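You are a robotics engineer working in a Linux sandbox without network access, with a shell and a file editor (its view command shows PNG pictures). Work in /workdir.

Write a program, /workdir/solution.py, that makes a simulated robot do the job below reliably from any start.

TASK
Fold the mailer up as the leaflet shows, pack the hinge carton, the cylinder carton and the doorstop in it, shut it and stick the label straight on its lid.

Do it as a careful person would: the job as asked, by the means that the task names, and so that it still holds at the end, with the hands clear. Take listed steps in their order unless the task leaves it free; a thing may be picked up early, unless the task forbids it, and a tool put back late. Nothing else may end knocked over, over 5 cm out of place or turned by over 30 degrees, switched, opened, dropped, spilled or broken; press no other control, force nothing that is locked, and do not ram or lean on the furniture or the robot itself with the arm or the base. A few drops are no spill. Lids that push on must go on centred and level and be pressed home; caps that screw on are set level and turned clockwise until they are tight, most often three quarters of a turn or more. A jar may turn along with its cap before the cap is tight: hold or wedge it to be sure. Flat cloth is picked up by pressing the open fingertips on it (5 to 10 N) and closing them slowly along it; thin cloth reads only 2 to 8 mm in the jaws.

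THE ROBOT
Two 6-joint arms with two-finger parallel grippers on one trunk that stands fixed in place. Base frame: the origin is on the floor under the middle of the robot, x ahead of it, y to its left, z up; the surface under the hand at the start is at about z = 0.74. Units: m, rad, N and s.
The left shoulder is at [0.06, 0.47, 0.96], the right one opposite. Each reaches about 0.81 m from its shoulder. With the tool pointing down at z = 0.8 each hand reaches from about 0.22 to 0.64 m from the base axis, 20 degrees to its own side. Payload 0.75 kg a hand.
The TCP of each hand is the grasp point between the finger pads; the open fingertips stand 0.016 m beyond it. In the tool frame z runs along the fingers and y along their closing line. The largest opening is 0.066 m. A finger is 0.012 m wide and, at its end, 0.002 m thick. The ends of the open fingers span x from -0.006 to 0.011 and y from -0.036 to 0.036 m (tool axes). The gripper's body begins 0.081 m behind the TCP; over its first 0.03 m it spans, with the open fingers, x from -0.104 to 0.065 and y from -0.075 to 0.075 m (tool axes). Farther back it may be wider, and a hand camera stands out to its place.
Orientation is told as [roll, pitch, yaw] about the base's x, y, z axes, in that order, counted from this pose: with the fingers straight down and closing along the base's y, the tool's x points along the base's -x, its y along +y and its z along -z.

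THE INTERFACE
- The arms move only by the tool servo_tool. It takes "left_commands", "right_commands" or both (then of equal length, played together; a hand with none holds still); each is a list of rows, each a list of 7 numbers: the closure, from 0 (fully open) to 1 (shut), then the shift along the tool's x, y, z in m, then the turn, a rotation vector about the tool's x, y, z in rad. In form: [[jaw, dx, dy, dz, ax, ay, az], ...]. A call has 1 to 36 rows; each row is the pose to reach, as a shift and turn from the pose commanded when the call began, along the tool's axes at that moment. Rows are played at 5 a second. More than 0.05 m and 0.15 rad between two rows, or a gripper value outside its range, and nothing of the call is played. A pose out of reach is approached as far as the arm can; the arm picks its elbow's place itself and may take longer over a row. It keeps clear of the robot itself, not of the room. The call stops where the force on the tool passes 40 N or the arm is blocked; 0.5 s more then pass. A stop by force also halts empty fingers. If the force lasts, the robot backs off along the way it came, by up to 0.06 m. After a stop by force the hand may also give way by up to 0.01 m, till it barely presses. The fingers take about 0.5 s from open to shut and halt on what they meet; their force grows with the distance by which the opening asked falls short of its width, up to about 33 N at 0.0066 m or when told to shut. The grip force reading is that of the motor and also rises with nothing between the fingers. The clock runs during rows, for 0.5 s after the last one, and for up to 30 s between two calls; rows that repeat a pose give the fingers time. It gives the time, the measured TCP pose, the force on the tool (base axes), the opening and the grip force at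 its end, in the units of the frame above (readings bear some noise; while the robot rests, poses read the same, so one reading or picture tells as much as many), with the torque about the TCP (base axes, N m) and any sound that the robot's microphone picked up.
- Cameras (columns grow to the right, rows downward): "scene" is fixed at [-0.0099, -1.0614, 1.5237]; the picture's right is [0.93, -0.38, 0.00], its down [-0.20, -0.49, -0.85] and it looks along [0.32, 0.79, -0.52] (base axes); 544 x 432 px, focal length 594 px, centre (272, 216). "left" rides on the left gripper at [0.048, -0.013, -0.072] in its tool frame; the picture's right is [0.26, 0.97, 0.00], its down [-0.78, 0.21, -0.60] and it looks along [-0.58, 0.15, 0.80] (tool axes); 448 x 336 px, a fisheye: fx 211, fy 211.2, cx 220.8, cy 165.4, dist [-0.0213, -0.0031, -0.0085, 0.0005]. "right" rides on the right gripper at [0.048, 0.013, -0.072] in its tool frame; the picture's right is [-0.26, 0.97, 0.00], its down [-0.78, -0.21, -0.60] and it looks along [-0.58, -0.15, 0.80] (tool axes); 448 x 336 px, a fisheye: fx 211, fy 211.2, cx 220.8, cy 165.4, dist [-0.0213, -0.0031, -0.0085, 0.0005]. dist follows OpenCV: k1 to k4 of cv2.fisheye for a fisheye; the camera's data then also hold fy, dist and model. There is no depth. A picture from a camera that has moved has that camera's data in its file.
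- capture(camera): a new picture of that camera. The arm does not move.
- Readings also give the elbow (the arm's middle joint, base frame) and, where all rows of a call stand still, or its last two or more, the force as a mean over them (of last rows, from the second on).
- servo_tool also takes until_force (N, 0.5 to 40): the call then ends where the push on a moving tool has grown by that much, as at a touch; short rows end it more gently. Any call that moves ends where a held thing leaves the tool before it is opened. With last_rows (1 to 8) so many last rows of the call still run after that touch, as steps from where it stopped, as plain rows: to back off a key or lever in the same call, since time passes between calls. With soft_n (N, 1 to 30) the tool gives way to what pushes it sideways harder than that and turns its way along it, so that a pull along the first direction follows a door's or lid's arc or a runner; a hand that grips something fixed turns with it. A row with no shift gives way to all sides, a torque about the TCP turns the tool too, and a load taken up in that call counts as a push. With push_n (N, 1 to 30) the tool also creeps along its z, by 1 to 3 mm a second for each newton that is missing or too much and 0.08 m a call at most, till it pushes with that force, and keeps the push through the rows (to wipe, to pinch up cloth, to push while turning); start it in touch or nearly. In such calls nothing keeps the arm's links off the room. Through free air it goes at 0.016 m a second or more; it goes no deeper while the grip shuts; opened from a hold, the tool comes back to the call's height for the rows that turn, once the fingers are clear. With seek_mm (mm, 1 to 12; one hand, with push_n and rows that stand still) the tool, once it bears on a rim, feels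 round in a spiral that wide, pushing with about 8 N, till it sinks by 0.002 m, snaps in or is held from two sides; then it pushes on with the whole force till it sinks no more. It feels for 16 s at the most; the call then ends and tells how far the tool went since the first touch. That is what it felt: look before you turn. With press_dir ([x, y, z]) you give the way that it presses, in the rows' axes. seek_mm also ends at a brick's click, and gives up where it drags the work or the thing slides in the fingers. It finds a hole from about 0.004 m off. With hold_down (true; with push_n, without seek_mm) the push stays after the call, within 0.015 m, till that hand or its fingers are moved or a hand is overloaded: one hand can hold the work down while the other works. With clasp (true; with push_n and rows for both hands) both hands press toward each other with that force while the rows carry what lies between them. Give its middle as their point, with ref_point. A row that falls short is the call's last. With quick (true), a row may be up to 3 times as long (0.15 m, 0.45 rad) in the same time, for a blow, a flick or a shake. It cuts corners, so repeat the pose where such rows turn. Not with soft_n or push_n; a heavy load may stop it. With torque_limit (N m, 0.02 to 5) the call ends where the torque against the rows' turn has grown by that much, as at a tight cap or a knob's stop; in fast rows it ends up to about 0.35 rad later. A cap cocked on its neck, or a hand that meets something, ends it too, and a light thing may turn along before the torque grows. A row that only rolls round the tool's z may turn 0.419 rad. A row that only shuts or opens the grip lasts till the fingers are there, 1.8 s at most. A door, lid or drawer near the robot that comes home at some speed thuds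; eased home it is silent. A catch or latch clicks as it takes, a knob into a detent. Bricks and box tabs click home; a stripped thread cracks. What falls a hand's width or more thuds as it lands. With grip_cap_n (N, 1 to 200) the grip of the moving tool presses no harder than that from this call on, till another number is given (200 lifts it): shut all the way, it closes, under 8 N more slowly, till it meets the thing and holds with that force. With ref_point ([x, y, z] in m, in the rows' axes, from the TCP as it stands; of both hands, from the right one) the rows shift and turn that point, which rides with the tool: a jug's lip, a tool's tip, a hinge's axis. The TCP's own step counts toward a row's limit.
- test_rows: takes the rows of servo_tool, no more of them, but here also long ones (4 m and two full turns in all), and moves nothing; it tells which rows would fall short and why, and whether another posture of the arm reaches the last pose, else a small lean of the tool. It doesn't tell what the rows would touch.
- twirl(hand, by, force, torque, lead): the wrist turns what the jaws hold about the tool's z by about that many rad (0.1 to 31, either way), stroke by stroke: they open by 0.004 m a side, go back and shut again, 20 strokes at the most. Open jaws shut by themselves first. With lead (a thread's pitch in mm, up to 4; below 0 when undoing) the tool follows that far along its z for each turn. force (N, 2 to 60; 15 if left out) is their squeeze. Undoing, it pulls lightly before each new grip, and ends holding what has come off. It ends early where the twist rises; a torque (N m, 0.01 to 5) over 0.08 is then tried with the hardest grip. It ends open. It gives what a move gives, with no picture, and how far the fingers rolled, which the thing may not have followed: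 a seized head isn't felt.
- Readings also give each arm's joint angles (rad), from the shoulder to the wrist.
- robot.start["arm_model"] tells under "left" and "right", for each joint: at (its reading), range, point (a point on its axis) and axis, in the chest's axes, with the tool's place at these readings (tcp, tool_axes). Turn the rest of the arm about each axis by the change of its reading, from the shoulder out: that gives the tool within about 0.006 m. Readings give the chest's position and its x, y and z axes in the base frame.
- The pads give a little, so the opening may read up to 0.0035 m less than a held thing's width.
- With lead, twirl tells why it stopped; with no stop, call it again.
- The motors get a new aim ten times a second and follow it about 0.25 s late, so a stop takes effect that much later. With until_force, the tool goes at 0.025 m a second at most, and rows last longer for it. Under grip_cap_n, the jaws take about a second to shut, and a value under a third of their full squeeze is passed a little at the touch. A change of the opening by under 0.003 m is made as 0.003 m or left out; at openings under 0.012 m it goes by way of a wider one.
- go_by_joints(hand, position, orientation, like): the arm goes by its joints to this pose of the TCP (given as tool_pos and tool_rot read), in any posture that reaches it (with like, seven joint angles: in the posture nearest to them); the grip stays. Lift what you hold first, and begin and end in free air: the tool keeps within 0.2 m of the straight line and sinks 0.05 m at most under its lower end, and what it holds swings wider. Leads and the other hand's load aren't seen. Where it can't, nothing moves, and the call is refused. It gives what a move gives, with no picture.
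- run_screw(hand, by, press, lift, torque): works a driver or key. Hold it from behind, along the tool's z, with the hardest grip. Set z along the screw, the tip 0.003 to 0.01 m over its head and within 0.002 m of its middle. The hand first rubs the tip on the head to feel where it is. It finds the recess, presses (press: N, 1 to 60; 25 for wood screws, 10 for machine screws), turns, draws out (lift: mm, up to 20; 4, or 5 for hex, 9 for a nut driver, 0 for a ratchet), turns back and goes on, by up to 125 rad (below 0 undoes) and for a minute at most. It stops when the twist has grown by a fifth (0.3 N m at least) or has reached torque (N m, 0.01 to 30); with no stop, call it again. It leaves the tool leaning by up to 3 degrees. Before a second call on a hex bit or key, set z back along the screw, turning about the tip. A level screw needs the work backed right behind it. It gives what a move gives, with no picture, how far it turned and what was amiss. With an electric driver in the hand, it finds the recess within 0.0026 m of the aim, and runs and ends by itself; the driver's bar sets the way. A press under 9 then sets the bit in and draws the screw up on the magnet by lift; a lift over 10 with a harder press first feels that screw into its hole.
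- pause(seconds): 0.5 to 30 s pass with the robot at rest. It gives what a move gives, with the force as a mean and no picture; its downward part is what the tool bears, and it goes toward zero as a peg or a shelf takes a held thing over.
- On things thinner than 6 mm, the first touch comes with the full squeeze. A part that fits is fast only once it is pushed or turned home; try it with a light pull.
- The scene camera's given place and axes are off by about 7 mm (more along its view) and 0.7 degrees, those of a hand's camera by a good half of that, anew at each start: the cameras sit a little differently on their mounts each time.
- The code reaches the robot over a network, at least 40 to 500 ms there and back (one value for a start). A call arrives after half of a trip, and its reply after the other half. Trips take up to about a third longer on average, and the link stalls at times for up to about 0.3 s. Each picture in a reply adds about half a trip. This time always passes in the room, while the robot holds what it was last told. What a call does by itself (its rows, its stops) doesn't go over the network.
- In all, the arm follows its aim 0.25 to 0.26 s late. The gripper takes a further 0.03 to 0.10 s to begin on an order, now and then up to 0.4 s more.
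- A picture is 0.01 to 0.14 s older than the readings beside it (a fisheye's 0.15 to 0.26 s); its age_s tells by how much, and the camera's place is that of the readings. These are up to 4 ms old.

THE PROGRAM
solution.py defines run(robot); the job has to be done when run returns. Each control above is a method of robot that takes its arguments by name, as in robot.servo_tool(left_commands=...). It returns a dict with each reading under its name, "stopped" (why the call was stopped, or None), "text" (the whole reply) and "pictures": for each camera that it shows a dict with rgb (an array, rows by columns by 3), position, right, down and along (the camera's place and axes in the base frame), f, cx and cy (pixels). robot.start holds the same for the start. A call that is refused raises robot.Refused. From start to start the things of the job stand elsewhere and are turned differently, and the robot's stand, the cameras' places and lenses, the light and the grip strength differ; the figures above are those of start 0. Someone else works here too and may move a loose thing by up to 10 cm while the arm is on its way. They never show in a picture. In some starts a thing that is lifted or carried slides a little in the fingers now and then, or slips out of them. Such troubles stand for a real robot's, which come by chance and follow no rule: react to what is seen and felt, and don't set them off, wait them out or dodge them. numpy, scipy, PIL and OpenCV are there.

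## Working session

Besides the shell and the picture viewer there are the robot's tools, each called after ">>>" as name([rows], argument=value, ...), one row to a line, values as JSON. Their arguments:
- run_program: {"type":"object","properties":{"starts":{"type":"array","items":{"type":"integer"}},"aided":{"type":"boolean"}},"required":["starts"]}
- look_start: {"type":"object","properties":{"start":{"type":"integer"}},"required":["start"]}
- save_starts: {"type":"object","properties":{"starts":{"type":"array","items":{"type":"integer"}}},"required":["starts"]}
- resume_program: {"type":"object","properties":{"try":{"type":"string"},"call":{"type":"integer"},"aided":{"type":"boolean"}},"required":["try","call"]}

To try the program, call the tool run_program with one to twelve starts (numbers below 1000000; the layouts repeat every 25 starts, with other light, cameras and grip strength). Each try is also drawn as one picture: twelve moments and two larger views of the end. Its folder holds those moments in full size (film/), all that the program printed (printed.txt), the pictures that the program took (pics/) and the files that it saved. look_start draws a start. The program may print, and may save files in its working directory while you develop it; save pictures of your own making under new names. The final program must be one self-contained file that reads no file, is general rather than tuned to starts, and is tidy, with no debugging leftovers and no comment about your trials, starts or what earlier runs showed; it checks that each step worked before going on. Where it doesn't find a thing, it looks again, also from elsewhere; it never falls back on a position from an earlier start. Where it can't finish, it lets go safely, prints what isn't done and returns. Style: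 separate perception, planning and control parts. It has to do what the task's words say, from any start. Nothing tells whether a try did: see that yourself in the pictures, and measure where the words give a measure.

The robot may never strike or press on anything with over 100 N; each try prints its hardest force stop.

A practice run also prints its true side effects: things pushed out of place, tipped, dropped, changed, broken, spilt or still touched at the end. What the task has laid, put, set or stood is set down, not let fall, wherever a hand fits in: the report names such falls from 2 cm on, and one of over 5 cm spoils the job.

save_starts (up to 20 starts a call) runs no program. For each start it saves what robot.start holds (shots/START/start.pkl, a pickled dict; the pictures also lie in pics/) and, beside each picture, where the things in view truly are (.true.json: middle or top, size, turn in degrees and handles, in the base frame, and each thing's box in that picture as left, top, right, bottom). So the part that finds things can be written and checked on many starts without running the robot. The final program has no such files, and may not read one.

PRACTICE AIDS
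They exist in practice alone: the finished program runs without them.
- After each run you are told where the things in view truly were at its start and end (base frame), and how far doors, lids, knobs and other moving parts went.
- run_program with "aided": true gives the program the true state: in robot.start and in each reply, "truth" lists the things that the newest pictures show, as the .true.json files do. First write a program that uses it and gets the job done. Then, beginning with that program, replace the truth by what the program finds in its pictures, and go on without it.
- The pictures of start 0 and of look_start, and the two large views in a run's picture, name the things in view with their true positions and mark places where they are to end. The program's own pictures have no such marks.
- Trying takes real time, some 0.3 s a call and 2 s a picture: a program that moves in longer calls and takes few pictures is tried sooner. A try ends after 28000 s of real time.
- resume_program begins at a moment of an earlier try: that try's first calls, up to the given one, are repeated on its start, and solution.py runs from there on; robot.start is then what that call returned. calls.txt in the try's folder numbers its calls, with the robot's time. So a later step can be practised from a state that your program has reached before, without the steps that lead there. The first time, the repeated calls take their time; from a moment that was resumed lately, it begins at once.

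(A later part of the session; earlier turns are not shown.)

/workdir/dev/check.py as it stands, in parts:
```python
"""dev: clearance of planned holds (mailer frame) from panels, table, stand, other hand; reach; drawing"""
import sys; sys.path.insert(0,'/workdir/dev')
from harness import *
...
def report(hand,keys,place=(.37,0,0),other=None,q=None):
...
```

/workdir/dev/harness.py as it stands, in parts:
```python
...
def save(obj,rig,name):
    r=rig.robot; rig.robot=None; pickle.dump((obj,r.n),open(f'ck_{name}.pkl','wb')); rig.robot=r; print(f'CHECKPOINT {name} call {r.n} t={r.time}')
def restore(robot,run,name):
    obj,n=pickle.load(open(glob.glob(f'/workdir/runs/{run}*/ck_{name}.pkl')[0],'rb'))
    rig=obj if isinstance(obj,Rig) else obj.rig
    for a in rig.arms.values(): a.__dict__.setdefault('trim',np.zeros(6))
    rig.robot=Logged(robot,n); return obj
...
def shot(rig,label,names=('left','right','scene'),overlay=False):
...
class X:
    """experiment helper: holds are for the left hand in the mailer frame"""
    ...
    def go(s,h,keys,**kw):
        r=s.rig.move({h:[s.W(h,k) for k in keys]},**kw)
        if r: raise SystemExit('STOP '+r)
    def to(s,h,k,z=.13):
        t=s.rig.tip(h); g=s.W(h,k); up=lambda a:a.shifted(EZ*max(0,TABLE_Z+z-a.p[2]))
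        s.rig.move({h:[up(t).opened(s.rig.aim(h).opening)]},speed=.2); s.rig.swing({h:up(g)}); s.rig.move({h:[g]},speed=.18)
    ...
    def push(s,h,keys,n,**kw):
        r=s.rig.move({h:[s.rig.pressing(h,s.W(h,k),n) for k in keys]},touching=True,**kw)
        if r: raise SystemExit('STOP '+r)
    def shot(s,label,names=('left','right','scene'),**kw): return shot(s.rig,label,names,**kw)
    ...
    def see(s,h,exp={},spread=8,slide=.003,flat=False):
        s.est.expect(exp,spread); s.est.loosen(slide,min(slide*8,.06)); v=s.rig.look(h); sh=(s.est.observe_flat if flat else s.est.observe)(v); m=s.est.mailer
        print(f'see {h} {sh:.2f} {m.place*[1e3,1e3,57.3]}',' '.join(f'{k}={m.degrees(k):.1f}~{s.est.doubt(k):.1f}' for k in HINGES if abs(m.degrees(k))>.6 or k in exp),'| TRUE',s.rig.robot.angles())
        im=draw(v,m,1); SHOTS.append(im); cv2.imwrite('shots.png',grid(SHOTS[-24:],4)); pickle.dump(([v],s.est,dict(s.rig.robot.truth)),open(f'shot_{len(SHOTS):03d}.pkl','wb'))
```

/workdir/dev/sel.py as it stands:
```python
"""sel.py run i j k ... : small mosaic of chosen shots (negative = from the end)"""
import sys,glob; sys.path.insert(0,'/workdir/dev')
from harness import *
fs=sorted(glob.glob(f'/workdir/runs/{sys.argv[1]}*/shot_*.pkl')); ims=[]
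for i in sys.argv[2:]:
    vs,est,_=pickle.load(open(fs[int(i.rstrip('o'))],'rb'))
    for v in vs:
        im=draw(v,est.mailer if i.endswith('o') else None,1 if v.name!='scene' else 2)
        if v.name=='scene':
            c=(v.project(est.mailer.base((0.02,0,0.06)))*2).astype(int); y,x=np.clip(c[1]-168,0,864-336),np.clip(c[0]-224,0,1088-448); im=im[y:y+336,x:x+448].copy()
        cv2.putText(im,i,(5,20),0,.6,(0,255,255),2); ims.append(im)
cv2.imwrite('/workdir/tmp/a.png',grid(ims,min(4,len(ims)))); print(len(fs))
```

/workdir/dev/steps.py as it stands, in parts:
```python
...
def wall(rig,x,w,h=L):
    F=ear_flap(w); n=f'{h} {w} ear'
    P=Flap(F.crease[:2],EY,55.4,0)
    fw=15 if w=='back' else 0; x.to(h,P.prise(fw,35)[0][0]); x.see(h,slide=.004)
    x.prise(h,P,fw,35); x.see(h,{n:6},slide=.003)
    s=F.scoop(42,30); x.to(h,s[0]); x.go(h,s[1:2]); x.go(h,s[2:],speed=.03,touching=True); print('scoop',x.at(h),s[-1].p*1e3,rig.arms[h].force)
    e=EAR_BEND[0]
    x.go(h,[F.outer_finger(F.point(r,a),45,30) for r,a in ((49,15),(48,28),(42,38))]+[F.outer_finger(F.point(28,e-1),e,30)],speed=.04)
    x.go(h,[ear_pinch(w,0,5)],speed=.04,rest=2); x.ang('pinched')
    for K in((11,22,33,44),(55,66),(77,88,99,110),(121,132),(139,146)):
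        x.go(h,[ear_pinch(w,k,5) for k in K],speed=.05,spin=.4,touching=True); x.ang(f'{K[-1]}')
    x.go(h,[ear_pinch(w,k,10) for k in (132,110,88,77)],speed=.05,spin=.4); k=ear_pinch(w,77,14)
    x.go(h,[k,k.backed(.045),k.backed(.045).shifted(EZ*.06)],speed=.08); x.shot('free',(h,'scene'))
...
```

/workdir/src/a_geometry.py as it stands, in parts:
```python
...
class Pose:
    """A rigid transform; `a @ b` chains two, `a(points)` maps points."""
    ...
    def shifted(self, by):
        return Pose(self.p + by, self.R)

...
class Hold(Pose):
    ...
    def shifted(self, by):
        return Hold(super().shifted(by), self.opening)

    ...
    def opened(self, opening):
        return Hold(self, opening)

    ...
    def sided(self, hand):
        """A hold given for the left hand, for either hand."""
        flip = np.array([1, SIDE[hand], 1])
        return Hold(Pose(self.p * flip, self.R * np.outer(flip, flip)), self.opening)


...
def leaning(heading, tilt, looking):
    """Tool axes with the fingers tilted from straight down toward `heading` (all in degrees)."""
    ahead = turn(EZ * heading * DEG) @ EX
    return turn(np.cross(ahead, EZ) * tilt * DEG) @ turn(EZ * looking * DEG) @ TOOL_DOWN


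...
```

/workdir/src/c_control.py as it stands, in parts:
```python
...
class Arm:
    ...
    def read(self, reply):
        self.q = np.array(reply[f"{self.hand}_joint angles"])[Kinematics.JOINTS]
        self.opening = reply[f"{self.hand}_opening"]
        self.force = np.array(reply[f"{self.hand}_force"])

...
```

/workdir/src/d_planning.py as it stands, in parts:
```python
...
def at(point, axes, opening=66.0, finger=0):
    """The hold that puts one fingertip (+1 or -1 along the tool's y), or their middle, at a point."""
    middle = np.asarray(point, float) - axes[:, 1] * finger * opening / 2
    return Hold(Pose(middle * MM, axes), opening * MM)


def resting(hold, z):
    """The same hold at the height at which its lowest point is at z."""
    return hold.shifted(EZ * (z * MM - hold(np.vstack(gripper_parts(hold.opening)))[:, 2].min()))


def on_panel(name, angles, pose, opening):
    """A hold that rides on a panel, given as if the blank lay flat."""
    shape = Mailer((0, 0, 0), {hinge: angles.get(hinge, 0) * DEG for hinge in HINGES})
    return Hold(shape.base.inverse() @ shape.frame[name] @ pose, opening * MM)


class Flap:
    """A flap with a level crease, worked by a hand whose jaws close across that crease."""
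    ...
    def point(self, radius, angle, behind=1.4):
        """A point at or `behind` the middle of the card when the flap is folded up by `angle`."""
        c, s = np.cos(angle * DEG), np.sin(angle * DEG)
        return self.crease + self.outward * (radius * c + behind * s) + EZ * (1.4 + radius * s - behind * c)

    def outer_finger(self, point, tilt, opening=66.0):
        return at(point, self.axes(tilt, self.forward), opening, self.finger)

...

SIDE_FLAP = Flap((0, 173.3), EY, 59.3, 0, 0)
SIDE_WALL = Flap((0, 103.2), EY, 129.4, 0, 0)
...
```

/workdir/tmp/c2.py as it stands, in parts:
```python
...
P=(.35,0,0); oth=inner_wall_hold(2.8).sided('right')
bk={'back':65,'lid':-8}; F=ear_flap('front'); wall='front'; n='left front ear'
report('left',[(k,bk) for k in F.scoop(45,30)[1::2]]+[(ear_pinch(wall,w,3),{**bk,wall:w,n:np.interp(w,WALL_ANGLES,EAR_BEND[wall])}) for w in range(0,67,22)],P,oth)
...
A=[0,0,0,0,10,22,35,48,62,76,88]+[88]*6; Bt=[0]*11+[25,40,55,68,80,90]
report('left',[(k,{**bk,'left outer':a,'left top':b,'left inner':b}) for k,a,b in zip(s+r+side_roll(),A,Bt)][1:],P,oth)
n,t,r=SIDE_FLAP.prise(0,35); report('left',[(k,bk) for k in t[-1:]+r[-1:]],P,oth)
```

View /workdir/tmp/a.png

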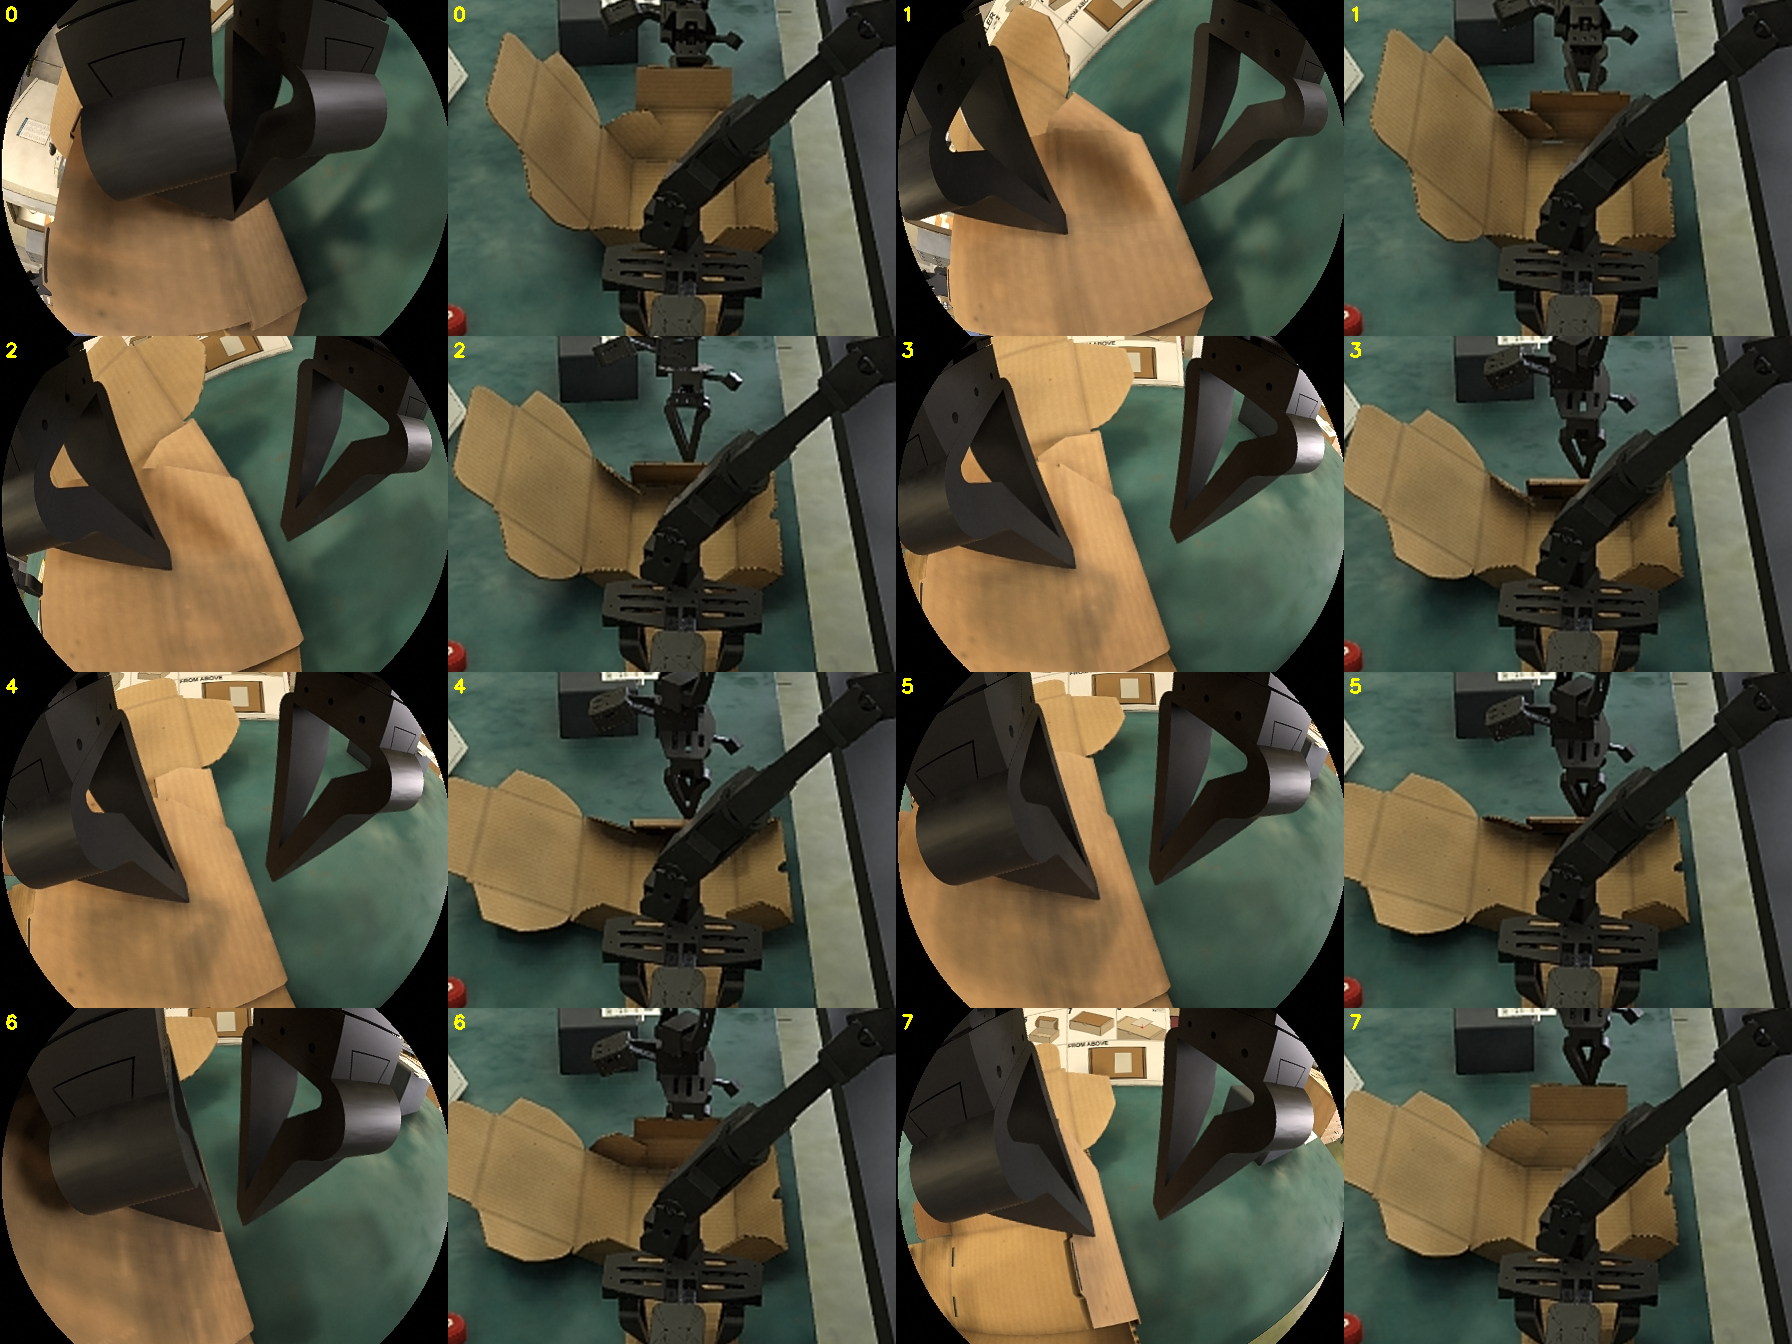

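```bash
cd /workdir
python - <<'E'
import re
s=open('src/d_planning.py').read()
i=s.index('SIDE_FLAP = ')
s=s[:i]+'''SIDE_FLAP = Flap((-4, 173.3), EY, 59.3, 180, 8)
SIDE_WALL = Flap((-4, 103.2), EY, 129.4, 180, 8)


def floor_hold(z):
    return at((-12, 50, z), leaning(0, 0, 180), 50)


def side_lift():
    """One finger presses on the side's edge, takes it up by friction and slips in under it."""
    near = [resting(SIDE_FLAP.outer_finger(SIDE_FLAP.point(59.3 + gap, 0), 25), z)
            for gap, z in ((14, 60), (12, 7), (7, -0.5), (-5, -0.5))]
    lift = [SIDE_FLAP.outer_finger(SIDE_FLAP.point(54.3, angle), 25 + angle / 2) for angle in (10, 20, 30)]
    rise = [SIDE_WALL.outer_finger(SIDE_WALL.point(112, angle, 0), 40) for angle in (22, 35, 50, 65, 80)]
    return near, lift, rise


def ear_clamp(wall_angle, ear_angle):
    """Level fingers lie across the top edges of both ears, and draw the walls up as they close."""
    angles = {"back": wall_angle, "left back ear": ear_angle}
    x, y, z = on_panel("left back ear", angles, Pose(np.array([111.5, 148, 1.4]) * MM), 0).p / MM
    axes = leaning(-90, 65, -90)
    return at(np.array([0, y, z]) - axes @ (11.7, 0, -30), axes, np.clip(2 * (x - 12), 0, 66))


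def side_roll():
    """The inner fingertip stands the side up and rolls it over; then the jaws close on the double wall."""
    def key(y, z, tilt, opening):
        return at((-10, y, z), SIDE_WALL.axes(tilt, 8), opening, -SIDE_WALL.finger)

    def rolled(angle, radius, tilt, opening):
        c, s = np.cos(angle * DEG), np.sin(angle * DEG)
        return key(103.2 - 3.5 * (1 - c) - radius * s + 3 * c, 64.6 + 3.5 * s + radius * c + 3 * s, tilt, opening)

    stand = [key(*SIDE_WALL.point(radius, angle, 4)[1:], 48, 8)
             for radius, angle in ((165, 25), (116, 18), (116, 35), (117, 55), (117, 75))]
    roll = [rolled(*row) for row in ((0, 54, 40, 8), (25, 51, 35, 8), (50, 48, 25, 25), (75, 45, 15, 55),
                                     (100, 43, 5, 56), (125, 43, 0, 47), (150, 43, 0, 33), (170, 43, 0, 19))]
    return stand, roll, at((-10, 99.8, 22), SIDE_WALL.axes(0, 8), 0)
'''
open('src/d_planning.py','w').write(s)
E
cat > tmp/t.py <<'E'
import sys; sys.path.insert(0,'/workdir/dev')
from check import *
A={'front':57,'back':54,**{f'{h} {w} ear':67 for h in HANDS for w in('front','back')}}
print('floor'); report('left',[(floor_hold(3),A)],(.36,0,0))
n,l,r=side_lift(); print('lift'); report('left',[(k,A) for k in n]+[(k,{**A,'left inner':a}) for k,a in zip(l,(10,20,30))]+[(k,{**A,'left outer':a}) for k,a in zip(r,(22,35,50,65,80))],(.36,0,0),other=floor_hold(3).sided('right'))
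print('clamp'); report('left',[(ear_clamp(t,e),{**A,'front':t,'back':t,'left front ear':e,'left back ear':e}) for t,e in((58,67),(64,67),(72,72),(80,80),(88,88),(92,95))],(.36,0,0))
A={'front':91,'back':91,**{f'{h} {w} ear':90 for h in HANDS for w in('front','back')}}
s,r,e=side_roll(); print('roll'); report('left',[(k,{**A,'left outer':a}) for k,a in zip(s,(38,38,38,55,75))]+[(k,{**A,'left outer':90,'left top':a/2,'left inner':a/2}) for k,a in zip(r+[e.opened(.01)],(0,25,50,75,100,125,150,170,180))],(.36,0,0),other=ear_clamp(92,95).sided('right'))
E
python tmp/t.py
```

```text
floor
[-12.  50.   3.]       o50 z  3/ 81 st  63 q3 1.36 q4 -0.0 q5 0.98 q6 -2.2  floor:f++0 floor:f-+0
lift
NOIK at first
[ -4.  216.7  75.4]    o66 z 60/114 st 129 NOIK oth117
[ -4.  214.7  22.4]    o66 z  7/ 61 st  54 NOIK oth122
[ -4.  209.7  14.9]    o66 z -1/ 53 st  53 NOIK oth121 Linner:f-+6
[ -4.  197.7  14.9]    o66 z -1/ 53 st  53 NOIK oth110 Linner:f--1
[ -4.  198.4  26. ]    o66 z  8/ 55 st  53 NOIK oth107 Linner:f--2
[ -4.  197.8  37.6]    o66 z 17/ 58 st  54 NOIK oth112 Linner:f--1
[ -4.  195.7  48.5]    o66 z 26/ 59 st  55 NOIK oth115 Linner:f--2
[ -4.  181.8  64.6]    o66 z 42/ 75 st  57 NOIK oth110 Linner:f--3
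[ -4.  169.7  86.9]    o66 z 64/ 97 st 126 NOIK oth104 Linner:f--3
[ -4.  149.9 108.4]    o66 z 85/119 st 130 NOIK oth86 Linner:f--1
[ -4.  125.3 124.1]    o66 z101/135 st 154 NOIK oth64 Linner:f--1
[ -4.   97.4 132.9]    o66 z110/144 st 166 NOIK oth44 Linner:f--1
clamp
[ 0.  86.6 65.1]       o66 z 44/ 44 st 109 q3 2.07 q4 1.9 q5 0.93 q6 -2.7  Lfront ear:f--2 Lback ear:f+-2
[ 0.  86.6 63.6]       o63 z 42/ 42 st 109 q3 2.06 q4 1.9 q5 0.94 q6 -2.7  Lfront ear:f--2 Lback ear:f+-2
[ 0.  82.7 61. ]       o43 z 40/ 40 st 109 q3 2.05 q4 1.9 q5 0.93 q6 -2.7  Lfront ear:f--2 Lback ear:f+-2
[ 0.  76.2 56.8]       o23 z 35/ 35 st 109 q3 2.04 q4 1.9 q5 0.93 q6 -2.7  Lfront ear:f--2 Lback ear:f+-2 Lwing:body+3
[ 0.  69.5 51. ]       o 7 z 30/ 30 st 109 q3 2.02 q4 1.9 q5 0.92 q6 -2.7  Lfront ear:f--2 Lback ear:f+-2 Lwing:body-12
[ 0.  63.7 47.6]       o 0 z 26/ 26 st 109 q3 2.00 q4 1.9 q5 0.92 q6 -2.7  Lfront ear:f--2 Lfront ear:f++5 Lback ear:f+-2 Lback ear:f-+5 Lwing:body-14
roll
[-10.  257.1  64.5]    o 8 z 60/ 60 st  50 q3 2.45 q4 1.6 q5 0.76 q6 2.0 oth242
[-10.  217.4  30.5]    o 8 z 26/ 26 st  46 q3 2.39 q4 1.9 q5 0.73 q6 1.8 oth203
[-10.  203.2  61.7]    o 8 z 57/ 57 st  49 q3 2.39 q4 1.8 q5 0.69 q6 2.0 oth201 Linner:f+-1
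[-10.  176.3  92. ]    o 8 z 87/ 87 st 118 q3 2.34 q4 1.7 q5 0.63 q6 2.2 oth199 Linner:f+-2
[-10.  140.  110.4]    o 8 z105/106 st 121 q3 2.27 q4 1.6 q5 0.56 q6 2.3 oth183 Linner:f++1 Linner:f-+7
[-10.  109.3 116. ]    o 8 z112/127 st 160 q3 2.13 q4 1.2 q5 0.42 q6 2.9 oth149 Linner:f+-0 Linner:f-+5
[-10.   87.3 111.3]    o 8 z107/131 st 157 NOIK oth125 Linner:f+-1 Linner:f-+3
[-10.   78.4  95.2]    o25 z 88/133 st 145 NOIK oth121 Linner:f+-0 Linner:f-+5
[-10.   84.5  75.4]    o55 z 67/131 st 133 NOIK oth108 Louter:f-+5 Ltop:f-+6 Linner:f+-0
[-10.   84.1  61.1]    o56 z 58/132 st 131 NOIK oth88 Louter:f-+7 Linner:f++0
[-10.   84.2  45.3]    o47 z 45/123 st 131 NOIK oth74 Lfront ear:f-+6 Louter:f-+3 Ltop:f-+4 Linner:f++1
[-10.   89.1  30.6]    o33 z 30/108 st  52 NOIK oth75 Lfront ear:f-+4 Louter:f-+1 Ltop:f-+2 Linner:f++1 Linner:f-+8
[-10.   95.3  23.4]    o19 z 23/101 st  50 NOIK oth81 Lfront ear:f-+3 Lback ear:f-+7 Louter:f-+0 Ltop:f-+2 Linner:f++1 Linner:f-+7
[-10.   99.8  22. ]    o10 z 21/100 st  50 NOIK oth85 Lfront ear:f-+3 Lfront ear:f++4 Lback ear:f++7 Lback ear:f-+7 Louter:f-+0 Louter:f++7 Ltop:f++1 Ltop:f-+2 Linner:f++0 Linner:f-+7
```

```bash
cd /workdir && python - <<'E'
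s=open('src/d_planning.py').read()
s=s.replace("Flap((-4, 173.3), EY, 59.3, 180, 8)","Flap((0, 173.3), EY, 59.3, 0)").replace("Flap((-4, 103.2), EY, 129.4, 180, 8)","Flap((-4, 103.2), EY, 129.4, 0, 15)")
s=s.replace("at((-10, y, z), SIDE_WALL.axes(tilt, 8)","at((-6, y, z), SIDE_WALL.axes(tilt, 20)").replace("at((-10, 99.8, 22), SIDE_WALL.axes(0, 8), 0)","at((-6, 99.8, 22), SIDE_WALL.axes(0, 20), 0)")
s=s.replace("def ear_clamp(wall_angle, ear_angle):","def ear_clamp(wall_angle):").replace('"left back ear": ear_angle}','"left back ear": 70}').replace("(11.7, 0, -30), axes, np.clip(2 * (x - 12), 0, 66)","(11, 0, -27), axes, np.clip(2 * (x - 11), 0, 66)")
open('src/d_planning.py','w').write(s)
s=open('tmp/t.py').read()
s=s.replace("ear_clamp(t,e)","ear_clamp(t)").replace("'left front ear':e,'left back ear':e","'left front ear':70,'left back ear':70").replace("ear_clamp(92,95)","ear_clamp(92)")
open('tmp/t.py','w').write(s)
E
python tmp/t.py | cut -c1-190
```

```text
floor
[-12.  50.   3.]       o50 z  3/ 81 st  63 q3 1.36 q4 -0.0 q5 0.98 q6 -2.2  floor:f++0 floor:f-+0
lift
[  0.  216.7  74.8]    o66 z 60/119 st 155 q3 2.11 q4 0.7 q5 0.64 q6 -0.0 oth119
[  0.  214.7  21.8]    o66 z  7/ 66 st 125 q3 2.12 q4 0.8 q5 0.53 q6 -0.2 oth123
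[  0.  209.7  14.3]    o66 z -1/ 58 st 125 q3 2.11 q4 0.9 q5 0.51 q6 -0.2 oth121 Linner:f++6
[  0.  197.7  14.3]    o66 z -1/ 58 st 125 q3 2.09 q4 0.8 q5 0.51 q6 -0.2 oth110 Linner:f+-1
[  0.  198.4  26. ]    o66 z  8/ 61 st 125 q3 2.12 q4 1.0 q5 0.54 q6 -0.4 oth109 Linner:f+-2
[  0.  197.8  37.6]    o66 z 18/ 63 st 125 q3 2.15 q4 1.2 q5 0.60 q6 -0.5 oth115 Linner:f+-1
[  0.  195.7  48.5]    o66 z 26/ 64 st 125 q3 2.17 q4 1.3 q5 0.66 q6 -0.7 oth118 Linner:f+-2
[ -4.  181.8  64.6]    o66 z 41/ 72 st  95 q3 2.34 q4 1.9 q5 0.42 q6 -1.1 oth103 Linner:f+-3
[ -4.  169.7  86.9]    o66 z 63/ 94 st 102 q3 2.31 q4 1.7 q5 0.38 q6 -0.9 oth104 Linner:f+-3
[ -4.  149.9 108.4]    o66 z 85/116 st 129 q3 2.26 q4 1.5 q5 0.35 q6 -0.7 oth80 Linner:f+-1
[ -4.  125.3 124.1]    o66 z101/131 st 153 q3 2.19 q4 1.3 q5 0.32 q6 -0.4 oth60 Linner:f+-1
[ -4.   97.4 132.9]    o66 z109/140 st 166 q3 2.11 q4 1.2 q5 0.29 q6 -0.2 oth40 Linner:f+-1
clamp
[ 0.  87.3 66.3]       o66 z 45/ 45 st 109 q3 2.07 q4 1.9 q5 0.93 q6 -2.7  Lfront ear:f--2 Lback ear:f+-2
[ 0.  87.3 64.7]       o64 z 43/ 43 st 109 q3 2.07 q4 1.9 q5 0.94 q6 -2.7  Lfront ear:f--2 Lback ear:f+-2
[ 0.  87.3 61.4]       o46 z 40/ 40 st 109 q3 2.06 q4 1.9 q5 0.94 q6 -2.7  Lfront ear:f--2 Lback ear:f+-2
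[ 0.  87.3 57. ]       o30 z 36/ 36 st 109 q3 2.06 q4 1.9 q5 0.94 q6 -2.7  Lfront ear:f--2 Lback ear:f+-2 Lwing:body+5
[ 0.  87.3 51.5]       o14 z 30/ 30 st 109 q3 2.06 q4 1.9 q5 0.95 q6 -2.7  Lfront ear:f--2 Lback ear:f+-2 Lwing:body+1
[ 0.  87.3 48.4]       o 7 z 27/ 27 st 109 q3 2.05 q4 1.9 q5 0.95 q6 -2.7  Lfront ear:f--2 Lback ear:f+-2 Lwing:body+1
roll
[ -6.  257.1  64.5]    o 8 z 54/ 54 st  86 q3 2.55 q4 2.1 q5 0.72 q6 -1.5 oth244
[ -6.  217.4  30.5]    o 8 z 20/ 20 st  86 q3 2.48 q4 2.3 q5 0.75 q6 -1.7 oth219
[ -6.  203.2  61.7]    o 8 z 51/ 51 st  86 q3 2.47 q4 2.3 q5 0.65 q6 -1.5 oth206 Linner:f--1
[ -6.  176.3  92. ]    o 8 z 81/ 81 st  91 q3 2.43 q4 2.2 q5 0.54 q6 -1.4 oth201 Linner:f--2
[ -6.  140.  110.4]    o 8 z100/100 st 113 q3 2.35 q4 2.2 q5 0.43 q6 -1.3 oth184 Linner:f-+0 Linner:f++6
[ -6.  109.3 116. ]    o 8 z111/120 st 122 q3 2.20 q4 1.8 q5 0.18 q6 -0.8 oth153 Linner:f--0 Linner:f++5
[ -6.   87.3 111.3]    o 8 z106/124 st 159 q3 2.09 q4 0.8 q5 0.12 q6 0.2 oth132 Linner:f--1 Linner:f++2
[-6.  78.4 95.2]       o25 z 87/125 st 143 q3 1.97 q4 -0.1 q5 0.29 q6 1.1 oth138 Linner:f--1 Linner:f++4
[-6.  84.5 75.4]       o55 z 66/120 st  96 q3 1.87 q4 -0.3 q5 0.47 q6 1.3 oth118 tuck:d405+7 Louter:f++5 Ltop:f++6 Linner:f--1
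[-6.  84.1 61.1]       o56 z 57/111 st  93 q3 1.74 q4 -0.4 q5 0.67 q6 1.3 oth99 lid:d405+1 tuck:d405-6 Louter:f++7 Linner:f--1 Lwing:d405+8
[-6.  84.2 45.3]       o47 z 44/ 98 st  88 q3 1.68 q4 -0.4 q5 0.76 q6 1.3 oth93 lid:d405-6 tuck:d405-3 Lfront ear:f++6 Lback ear:f++7 Louter:f++3 Ltop:f++4 Linner:f-+0 Lwing:d405-6
[-6.  89.1 30.6]       o33 z 29/ 83 st  86 q3 1.70 q4 -0.5 q5 0.72 q6 1.4 oth98 lid:d405-6 tuck:d405+2 Lfront ear:f++4 Lback ear:f++6 Louter:f++1 Ltop:f++2 Linner:f-+1 Linner:f++8 Lwing:d405
[-6.  95.3 23.4]       o19 z 22/ 76 st  86 q3 1.73 q4 -0.5 q5 0.69 q6 1.4 oth104 lid:d405-6 tuck:d405+4 Lfront ear:f++3 Lback ear:f++5 Louter:f++0 Ltop:f++2 Linner:f-+1 Linner:f++7 Lwing:d40
[-6.  99.8 22. ]       o10 z 20/ 75 st  86 q3 1.74 q4 -0.5 q5 0.67 q6 1.4 oth107 lid:d405-6 tuck:d405+5 Lfront ear:f++3 Lfront ear:f-+4 Lback ear:f++5 Lback ear:f-+5 Louter:f++0 Louter:f-+7 
```

```bash
cd /workdir && python - <<'E'
s=open('src/d_planning.py').read()
i=s.index('def side_roll():')
s=s[:i]+'''def side_roll():
    """The inner fingertip stands the side up and rolls it over; then the jaws close on the double wall."""
    def key(y, z, tilt, forward, opening):
        return at((-7, y, z), SIDE_WALL.axes(tilt, forward), opening, -SIDE_WALL.finger)

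    def rolled(angle, radius, tilt, opening):
        c, s = np.cos(angle * DEG), np.sin(angle * DEG)
        return key(103.2 - 3.5 * (1 - c) - radius * s + 3 * c, 64.6 + 3.5 * s + radius * c + 3 * s,
                   tilt, 22, opening)

    stand = [key(*SIDE_WALL.point(radius, angle, 4)[1:], tilt, forward, 8) for radius, angle, tilt, forward
             in ((165, 25, 45, 0), (116, 18, 45, 0), (116, 35, 42, 0), (117, 55, 30, 8), (117, 75, 22, 18))]
    roll = [rolled(*row) for row in ((0, 54, 20, 8), (25, 51, 18, 8), (50, 48, 15, 25), (75, 45, 10, 55),
                                     (100, 43, 5, 56), (125, 43, 0, 47), (150, 43, 0, 33), (170, 43, 0, 19))]
    return stand, roll, at((-7, 99.8, 24), SIDE_WALL.axes(0, 22), 0)
'''
s=s.replace("Flap((-4, 103.2), EY, 129.4, 0, 15)","Flap((0, 103.2), EY, 129.4, 0)").replace("for angle in (22, 35, 50, 65, 80)]","for angle in (22, 35, 50, 62, 72)]")
open('src/d_planning.py','w').write(s)
E
python tmp/t.py | cut -c1-150 | sed -n '10,16p;23,40p'
cat > solution.py <<'E'
import sys; sys.path.insert(0,'/workdir/dev')
from steps import *
def run(robot):
    rig=restore(robot,'035','ears'); x=X(rig)
    x.to(L,floor_hold(100)); x.see(L,slide=.004); x.go(L,[floor_hold(12)]); x.push(L,[resting(floor_hold(0),2.8)],10,speed=.03); print(x.at(L),rig.arms[L].force)
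    n,l,r=side_lift(); x.to(R,n[0]); x.see(R,slide=.002); x.go(R,n[1:2]); x.go(R,n[2:],speed=.025,touching=True); x.shot('touch',(R,))
    for k in l: x.go(R,[k],speed=.025,touching=True); x.shot('lift',(R,))
    x.go(R,r,speed=.07); x.shot('up',(R,'scene'))
    k=r[-1].shifted((0,.06,.03)); x.go(R,[k,k.shifted((0,.05,0))]); x.shot('free',(R,'scene')); save(rig,rig,'lifted')
    x.to(L,ear_clamp(60).shifted(EZ*.03),.15); x.shot('over',(L,'scene'))
    x.push(L,[ear_clamp(60)],3,speed=.03); x.shot('60',(L,'scene'))
    x.push(L,[ear_clamp(a) for a in(66,72,78)],4,speed=.03); x.shot('78',(L,'scene'))
    x.push(L,[ear_clamp(a) for a in(85,92)],6,speed=.03,rest=2); x.shot('92',(L,'scene')); save(rig,rig,'clamped')
E
```

```text
[  0.  195.7  48.5]    o66 z 26/ 64 st 125 q3 2.17 q4 1.3 q5 0.66 q6 -0.7 oth118 Linner:f+-2
[  0.  181.8  64.6]    o66 z 42/ 80 st 125 q3 2.15 q4 1.2 q5 0.66 q6 -0.6 oth117 Linner:f+-2
[  0.  169.7  86.9]    o66 z 64/102 st 155 q3 2.12 q4 1.1 q5 0.67 q6 -0.4 oth104 Linner:f+-3
[  0.  149.9 108.4]    o66 z 86/124 st 161 q3 2.07 q4 1.1 q5 0.68 q6 -0.3 oth84 Linner:f+-1
[  0.  130.5 121.5]    o66 z 99/137 st 170 q3 2.02 q4 1.0 q5 0.68 q6 -0.2 oth68 Linner:f++4
[  0.  112.5 129.1]    o66 z107/145 st 172 q3 1.97 q4 1.0 q5 0.67 q6 -0.1 oth54
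clamp
roll
[ -7.  257.3  64.7]    o 8 z 60/ 70 st 118 q3 2.29 q4 1.3 q5 0.81 q6 -0.9 oth250
[ -7.  217.6  30.6]    o 8 z 26/ 36 st 118 q3 2.24 q4 1.4 q5 0.74 q6 -1.0 oth230
[ -7.  203.5  62. ]    o 8 z 58/ 74 st 118 q3 2.22 q4 1.3 q5 0.70 q6 -0.7 oth210 Linner:f--2
[ -7.  177.   92.9]    o 8 z 89/123 st 155 q3 2.18 q4 0.9 q5 0.45 q6 -0.1 oth210 Linner:f--3
[ -7.  141.1 111.9]    o 8 z108/149 st 163 q3 2.10 q4 0.0 q5 0.36 q6 0.9 oth178 Linner:f--3
[ -7.  110.  117.2]    o 8 z113/154 st 168 q3 2.01 q4 -0.3 q5 0.40 q6 1.2 oth158 Linner:f--2 Linner:f++7
[ -7.   87.8 112.3]    o 8 z109/152 st 162 q3 1.92 q4 -0.3 q5 0.47 q6 1.3 oth136 Linner:f--1 Linner:f++4
[-7.  79.2 97.2]       o25 z 92/139 st 151 q3 1.86 q4 -0.4 q5 0.52 q6 1.4 oth124 tuck:d405+5 Linner:f--1 Linner:f++6
[-7.  85.  77.8]       o55 z 71/122 st 132 q3 1.83 q4 -0.4 q5 0.58 q6 1.4 oth113 tuck:d405-1 Louter:f++7 Ltop:f++6 Linner:f--1
[-7.  84.1 61.1]       o56 z 57/109 st  89 q3 1.76 q4 -0.5 q5 0.66 q6 1.4 oth99 lid:d405+5 tuck:d405-2 Louter:f++7 Linner:f--1
[-7.  84.2 45.3]       o47 z 43/ 95 st  83 q3 1.70 q4 -0.5 q5 0.74 q6 1.4 oth93 lid:d405-2 tuck:d405+1 Lfront ear:f++6 Lback ear:f++8 Louter:f++3 Ltop
[-7.  89.1 30.6]       o33 z 29/ 80 st  82 q3 1.72 q4 -0.5 q5 0.70 q6 1.4 oth98 lid:d405-1 tuck:d405+7 Lfront ear:f++4 Lback ear:f++7 Louter:f++1 Ltop
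[-7.  95.3 23.4]       o19 z 22/ 73 st  82 q3 1.75 q4 -0.5 q5 0.67 q6 1.5 oth103 lid:d405-1 Lfront ear:f++3 Lback ear:f++7 Louter:f++0 Ltop:f++2 Linne
[-7.  99.8 24. ]       o10 z 22/ 74 st  82 q3 1.76 q4 -0.5 q5 0.67 q6 1.5 oth107 lid:d405-1 Lfront ear:f++3 Lfront ear:f-+4 Lback ear:f++7 Lback ear:f
```

>>> resume_program(try="035_start21", call=157, aided=true)

```text
start 21: the program ran to its end; ended at 262 s after 40 calls; force stops 0; side effects: none; picture: runs/037_start21/film.png
truly, at the start (base frame, m): mailer middle [0.353, -0.014, 0.741], turned -85.0 degrees; hinge carton middle [0.369, 0.321, 0.749], turned 62.0 degrees; mailer inside top [0.357, -0.014, 0.743], turned -85.0 degrees; cylinder carton middle [0.471, 0.327, 0.75], turned -37.0 degrees; doorstop middle [0.607, 0.208, 0.75], turned -28.0 degrees; label middle [0.446, -0.392, 0.815], turned -84.0 degrees; mailer right outer wall middle [0.365, -0.149, 0.741], turned to 0.0 degrees (shut 90.0, open 0.0); mailer right front ear middle [0.272, -0.149, 0.741], turned to -0.0 degrees (shut 90.0, open 0.0); mailer right wall top middle [0.368, -0.184, 0.741], turned to 0.0 degrees (shut 90.0, open 0.0); mailer front wall middle [0.26, -0.023, 0.741], turned to 0.0 degrees (shut 90.0, open 0.0); mailer right back ear middle [0.455, -0.133, 0.741], turned to 0.0 degrees (shut 90.0, open 0.0); mailer right inner wall middle [0.371, -0.218, 0.741], turned to 0.0 degrees (shut 90.0, open 0.0); mailer back wall middle [0.445, -0.006, 0.741], turned to -0.0 degrees (shut 90.0, open 0.0); mailer left outer wall middle [0.341, 0.12, 0.741], turned to 0.0 degrees (shut 90.0, open 0.0); mailer left front ear middle [0.25, 0.104, 0.741], turned to -0.0 degrees (shut 90.0, open 0.0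); mailer right lid wing middle [0.547, -0.113, 0.741], turned to 0.0 degrees (shut 90.0, open 0.0)
truly, at the end (base frame, m): mailer middle [0.361, 0.002, 0.741], turned -91.0 degrees; hinge carton middle [0.369, 0.321, 0.749], turned 62.0 degrees; mailer inside top [0.365, 0.002, 0.743], turned -91.0 degrees; cylinder carton middle [0.471, 0.327, 0.75], turned -37.0 degrees; doorstop middle [0.607, 0.208, 0.75], turned -28.0 degrees; label middle [0.446, -0.392, 0.815], turned -84.0 degrees; mailer left front ear middle [0.309, 0.112, 0.781], turned to 70.2 degrees (shut 90.0, open 0.0); mailer left back ear middle [0.423, 0.111, 0.781], turned to 66.1 degrees (shut 90.0, open 0.0); mailer left outer wall middle [0.365, 0.137, 0.742], turned to 0.0 degrees (shut 90.0, open 0.0); mailer left wall top middle [0.365, 0.172, 0.742], turned to -0.1 degrees (shut 90.0, open 0.0); mailer left inner wall middle [0.366, 0.206, 0.742], turned to 0.1 degrees (shut 90.0, open 0.0); mailer back wall middle [0.442, 0.0, 0.767], turned to 54.2 degrees (shut 90.0, open 0.0); mailer front wall middle [0.284, 0.003, 0.768], turned to 59.0 degrees (shut 90.0, open 0.0); mailer left lid wing middle [0.497, 0.114, 0.843], turned to 1.1 degrees (shut 90.0, open 0.0); mailer lid middle [0.495, -0.001, 0.842], turned to 0.5 degrees (shut 90.0, open 0.0); mailer right inner wall middle [0.357, -0.202, 0.742], turned to -0.0 degrees (shut 90.0, open 0.0)
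truly, parts that move: mailer right outer wall turns from 90 (shut) to 0 (open) degrees: 0 at the start, 0 to 1.9 on the way, 0.1 at the end; mailer right front ear turns from 90 (shut) to 0 (open) degrees: -0 at the start, -0 to 71.2 on the way, 71.2 at the end; mailer right wall top turns from 90 (shut) to 0 (open) degrees: 0 at the start, -0.2 to 5.2 on the way, -0.2 at the end; mailer front wall turns from 90 (shut) to 0 (open) degrees: 0 at the start, 0 to 59 on the way, 59 at the end; mailer right back ear turns from 90 (shut) to 0 (open) degrees: 0 at the start, 0 to 64 on the way, 63.9 at the end; mailer right inner wall turns from 90 (shut) to 0 (open) degrees: 0 at the start, 0 to 5.1 on the way, -0 at the end; mailer back wall turns from 90 (shut) to 0 (open) degrees: -0 at the start, -0 to 54.3 on the way, 54.2 at the end; mailer left outer wall turns from 90 (shut) to 0 (open) degrees: 0 at the start, 0 to 0 on the way, 0 at the end
see left 0.41 [367.5   5.6  -1. ] front=65.1~0.9 back=64.4~2.4 lid=-7.0~5.3 left front ear=71.6~3.2 left back ear=71.5~4.0 right front ear=69.8~2.5 right back ear=72.0~4.2 | TRUE mailer [0.361, 0.002, 0.741] -2.0 t0 Lback ear=66 Rfront ear=71 Lfront ear=70 Rback ear=64 front=57 back=54
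[-11.5  50.1   3.1] [-3.6  4.3 16.6]
see right 0.43 [365.2   6.3  -1.4] front=65.3~0.9 back=63.9~2.3 lid=-6.6~5.2 left front ear=71.7~3.2 left back ear=71.6~4.0 right front ear=69.4~1.8 right back ear=71.7~3.6 | TRUE mailer [0.361, 0.002, 0.741] -2.0 t0 Lfront ear=70 front=57 Lback ear=66 back=54 Rback ear=64
touch | mailer [0.361, 0.002, 0.741] -1.0 t0 Lfront ear=70 front=57 Lback ear=66 back=54 Rback ear=64 Rfront ear=71 | l:[-9.7 49.6  2.6] Fz18 o51.7 r:[   0.4 -202.3   13.7] Fz6 o65.9
lift | mailer [0.362, 0.002, 0.741] -1.0 t0 Rinner=1 Rtop=1 Lfront ear=70 front=57 Router=2 Lback ear=66 back=54 Rback ear=64 Rfront ear=71 | l:[-9.2 49.5  2.6] Fz19 o51.7 r:[   1.3 -202.8   22.6] Fz-6 o65.9
lift | mailer [0.362, 0.002, 0.741] -1.0 t0 Rinner=5 Rtop=5 Lfront ear=70 front=57 Router=2 Lback ear=66 back=54 Rback ear=64 | l:[-9.2 49.5  2.6] Fz19 o51.7 r:[   1.6 -203.    34.2] Fz-5 o65.9
lift | mailer [0.362, 0.002, 0.741] -1.0 t0 Lfront ear=70 front=57 Lback ear=66 back=54 Rback ear=64 Rfront ear=71 | l:[-9.2 49.5  2.6] Fz18 o51.5 r:[   0.3 -194.8   48.3] Fz-5 o65.9
up | mailer [0.362, 0.002, 0.741] -1.0 t0 Lfront ear=70 front=57 Lback ear=66 back=54 Rfront ear=71 Rback ear=64 | l:[-9.  49.3  3.1] Fz18 o51.5 r:[  -1.4 -112.9  130.2] Fz2 o65.9
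free | mailer [0.362, 0.002, 0.741] -1.0 t0 Lfront ear=70 front=57 Lback ear=66 back=54 Rfront ear=71 | l:[-9.  49.3  3.1] Fz17 o51.5 r:[   0.1 -221.6  159.7] Fz-4 o65.9
CHECKPOINT lifted call 183 t=248.5
over | mailer [0.362, 0.002, 0.741] -1.0 t0 Lfront ear=70 Lback ear=66 Lwing=1 back=54 front=57 | l:[ 0.6 87.6 96.6] Fz3 o63.6 r:[   0.  -223.1  159.2] Fz-3 o65.9
60 | mailer [0.362, 0.002, 0.741] -1.0 t0 Lback ear=66 Lfront ear=70 Lwing=1 back=54 front=57 | l:[ 1.6 86.6 65.8] Fz6 o63.6 r:[  -1.  -223.5  159.3] Fz-3 o65.9
78 | mailer [0.361, 0.002, 0.741] -1.0 t0 Lfront ear=70 Lback ear=66 back=54 front=59 Lwing=1 | l:[ 1.4 86.6 56.5] Fz4 o33.8 r:[  -1.  -223.5  159.3] Fz-3 o65.9
92 | mailer [0.361, 0.002, 0.741] -1.0 t0 Lfront ear=70 Lback ear=66 back=54 front=59 Lwing=1 | l:[ 1.9 85.3 45.9] Fz4 o8.2 r:[  -0.9 -223.4  160. ] Fz-3 o65.9
CHECKPOINT clamped call 197 t=261.6
```

```bash
cd /workdir && python dev/sel.py 037 2 3 4 5 8 9 10 11
```

```text
12
```

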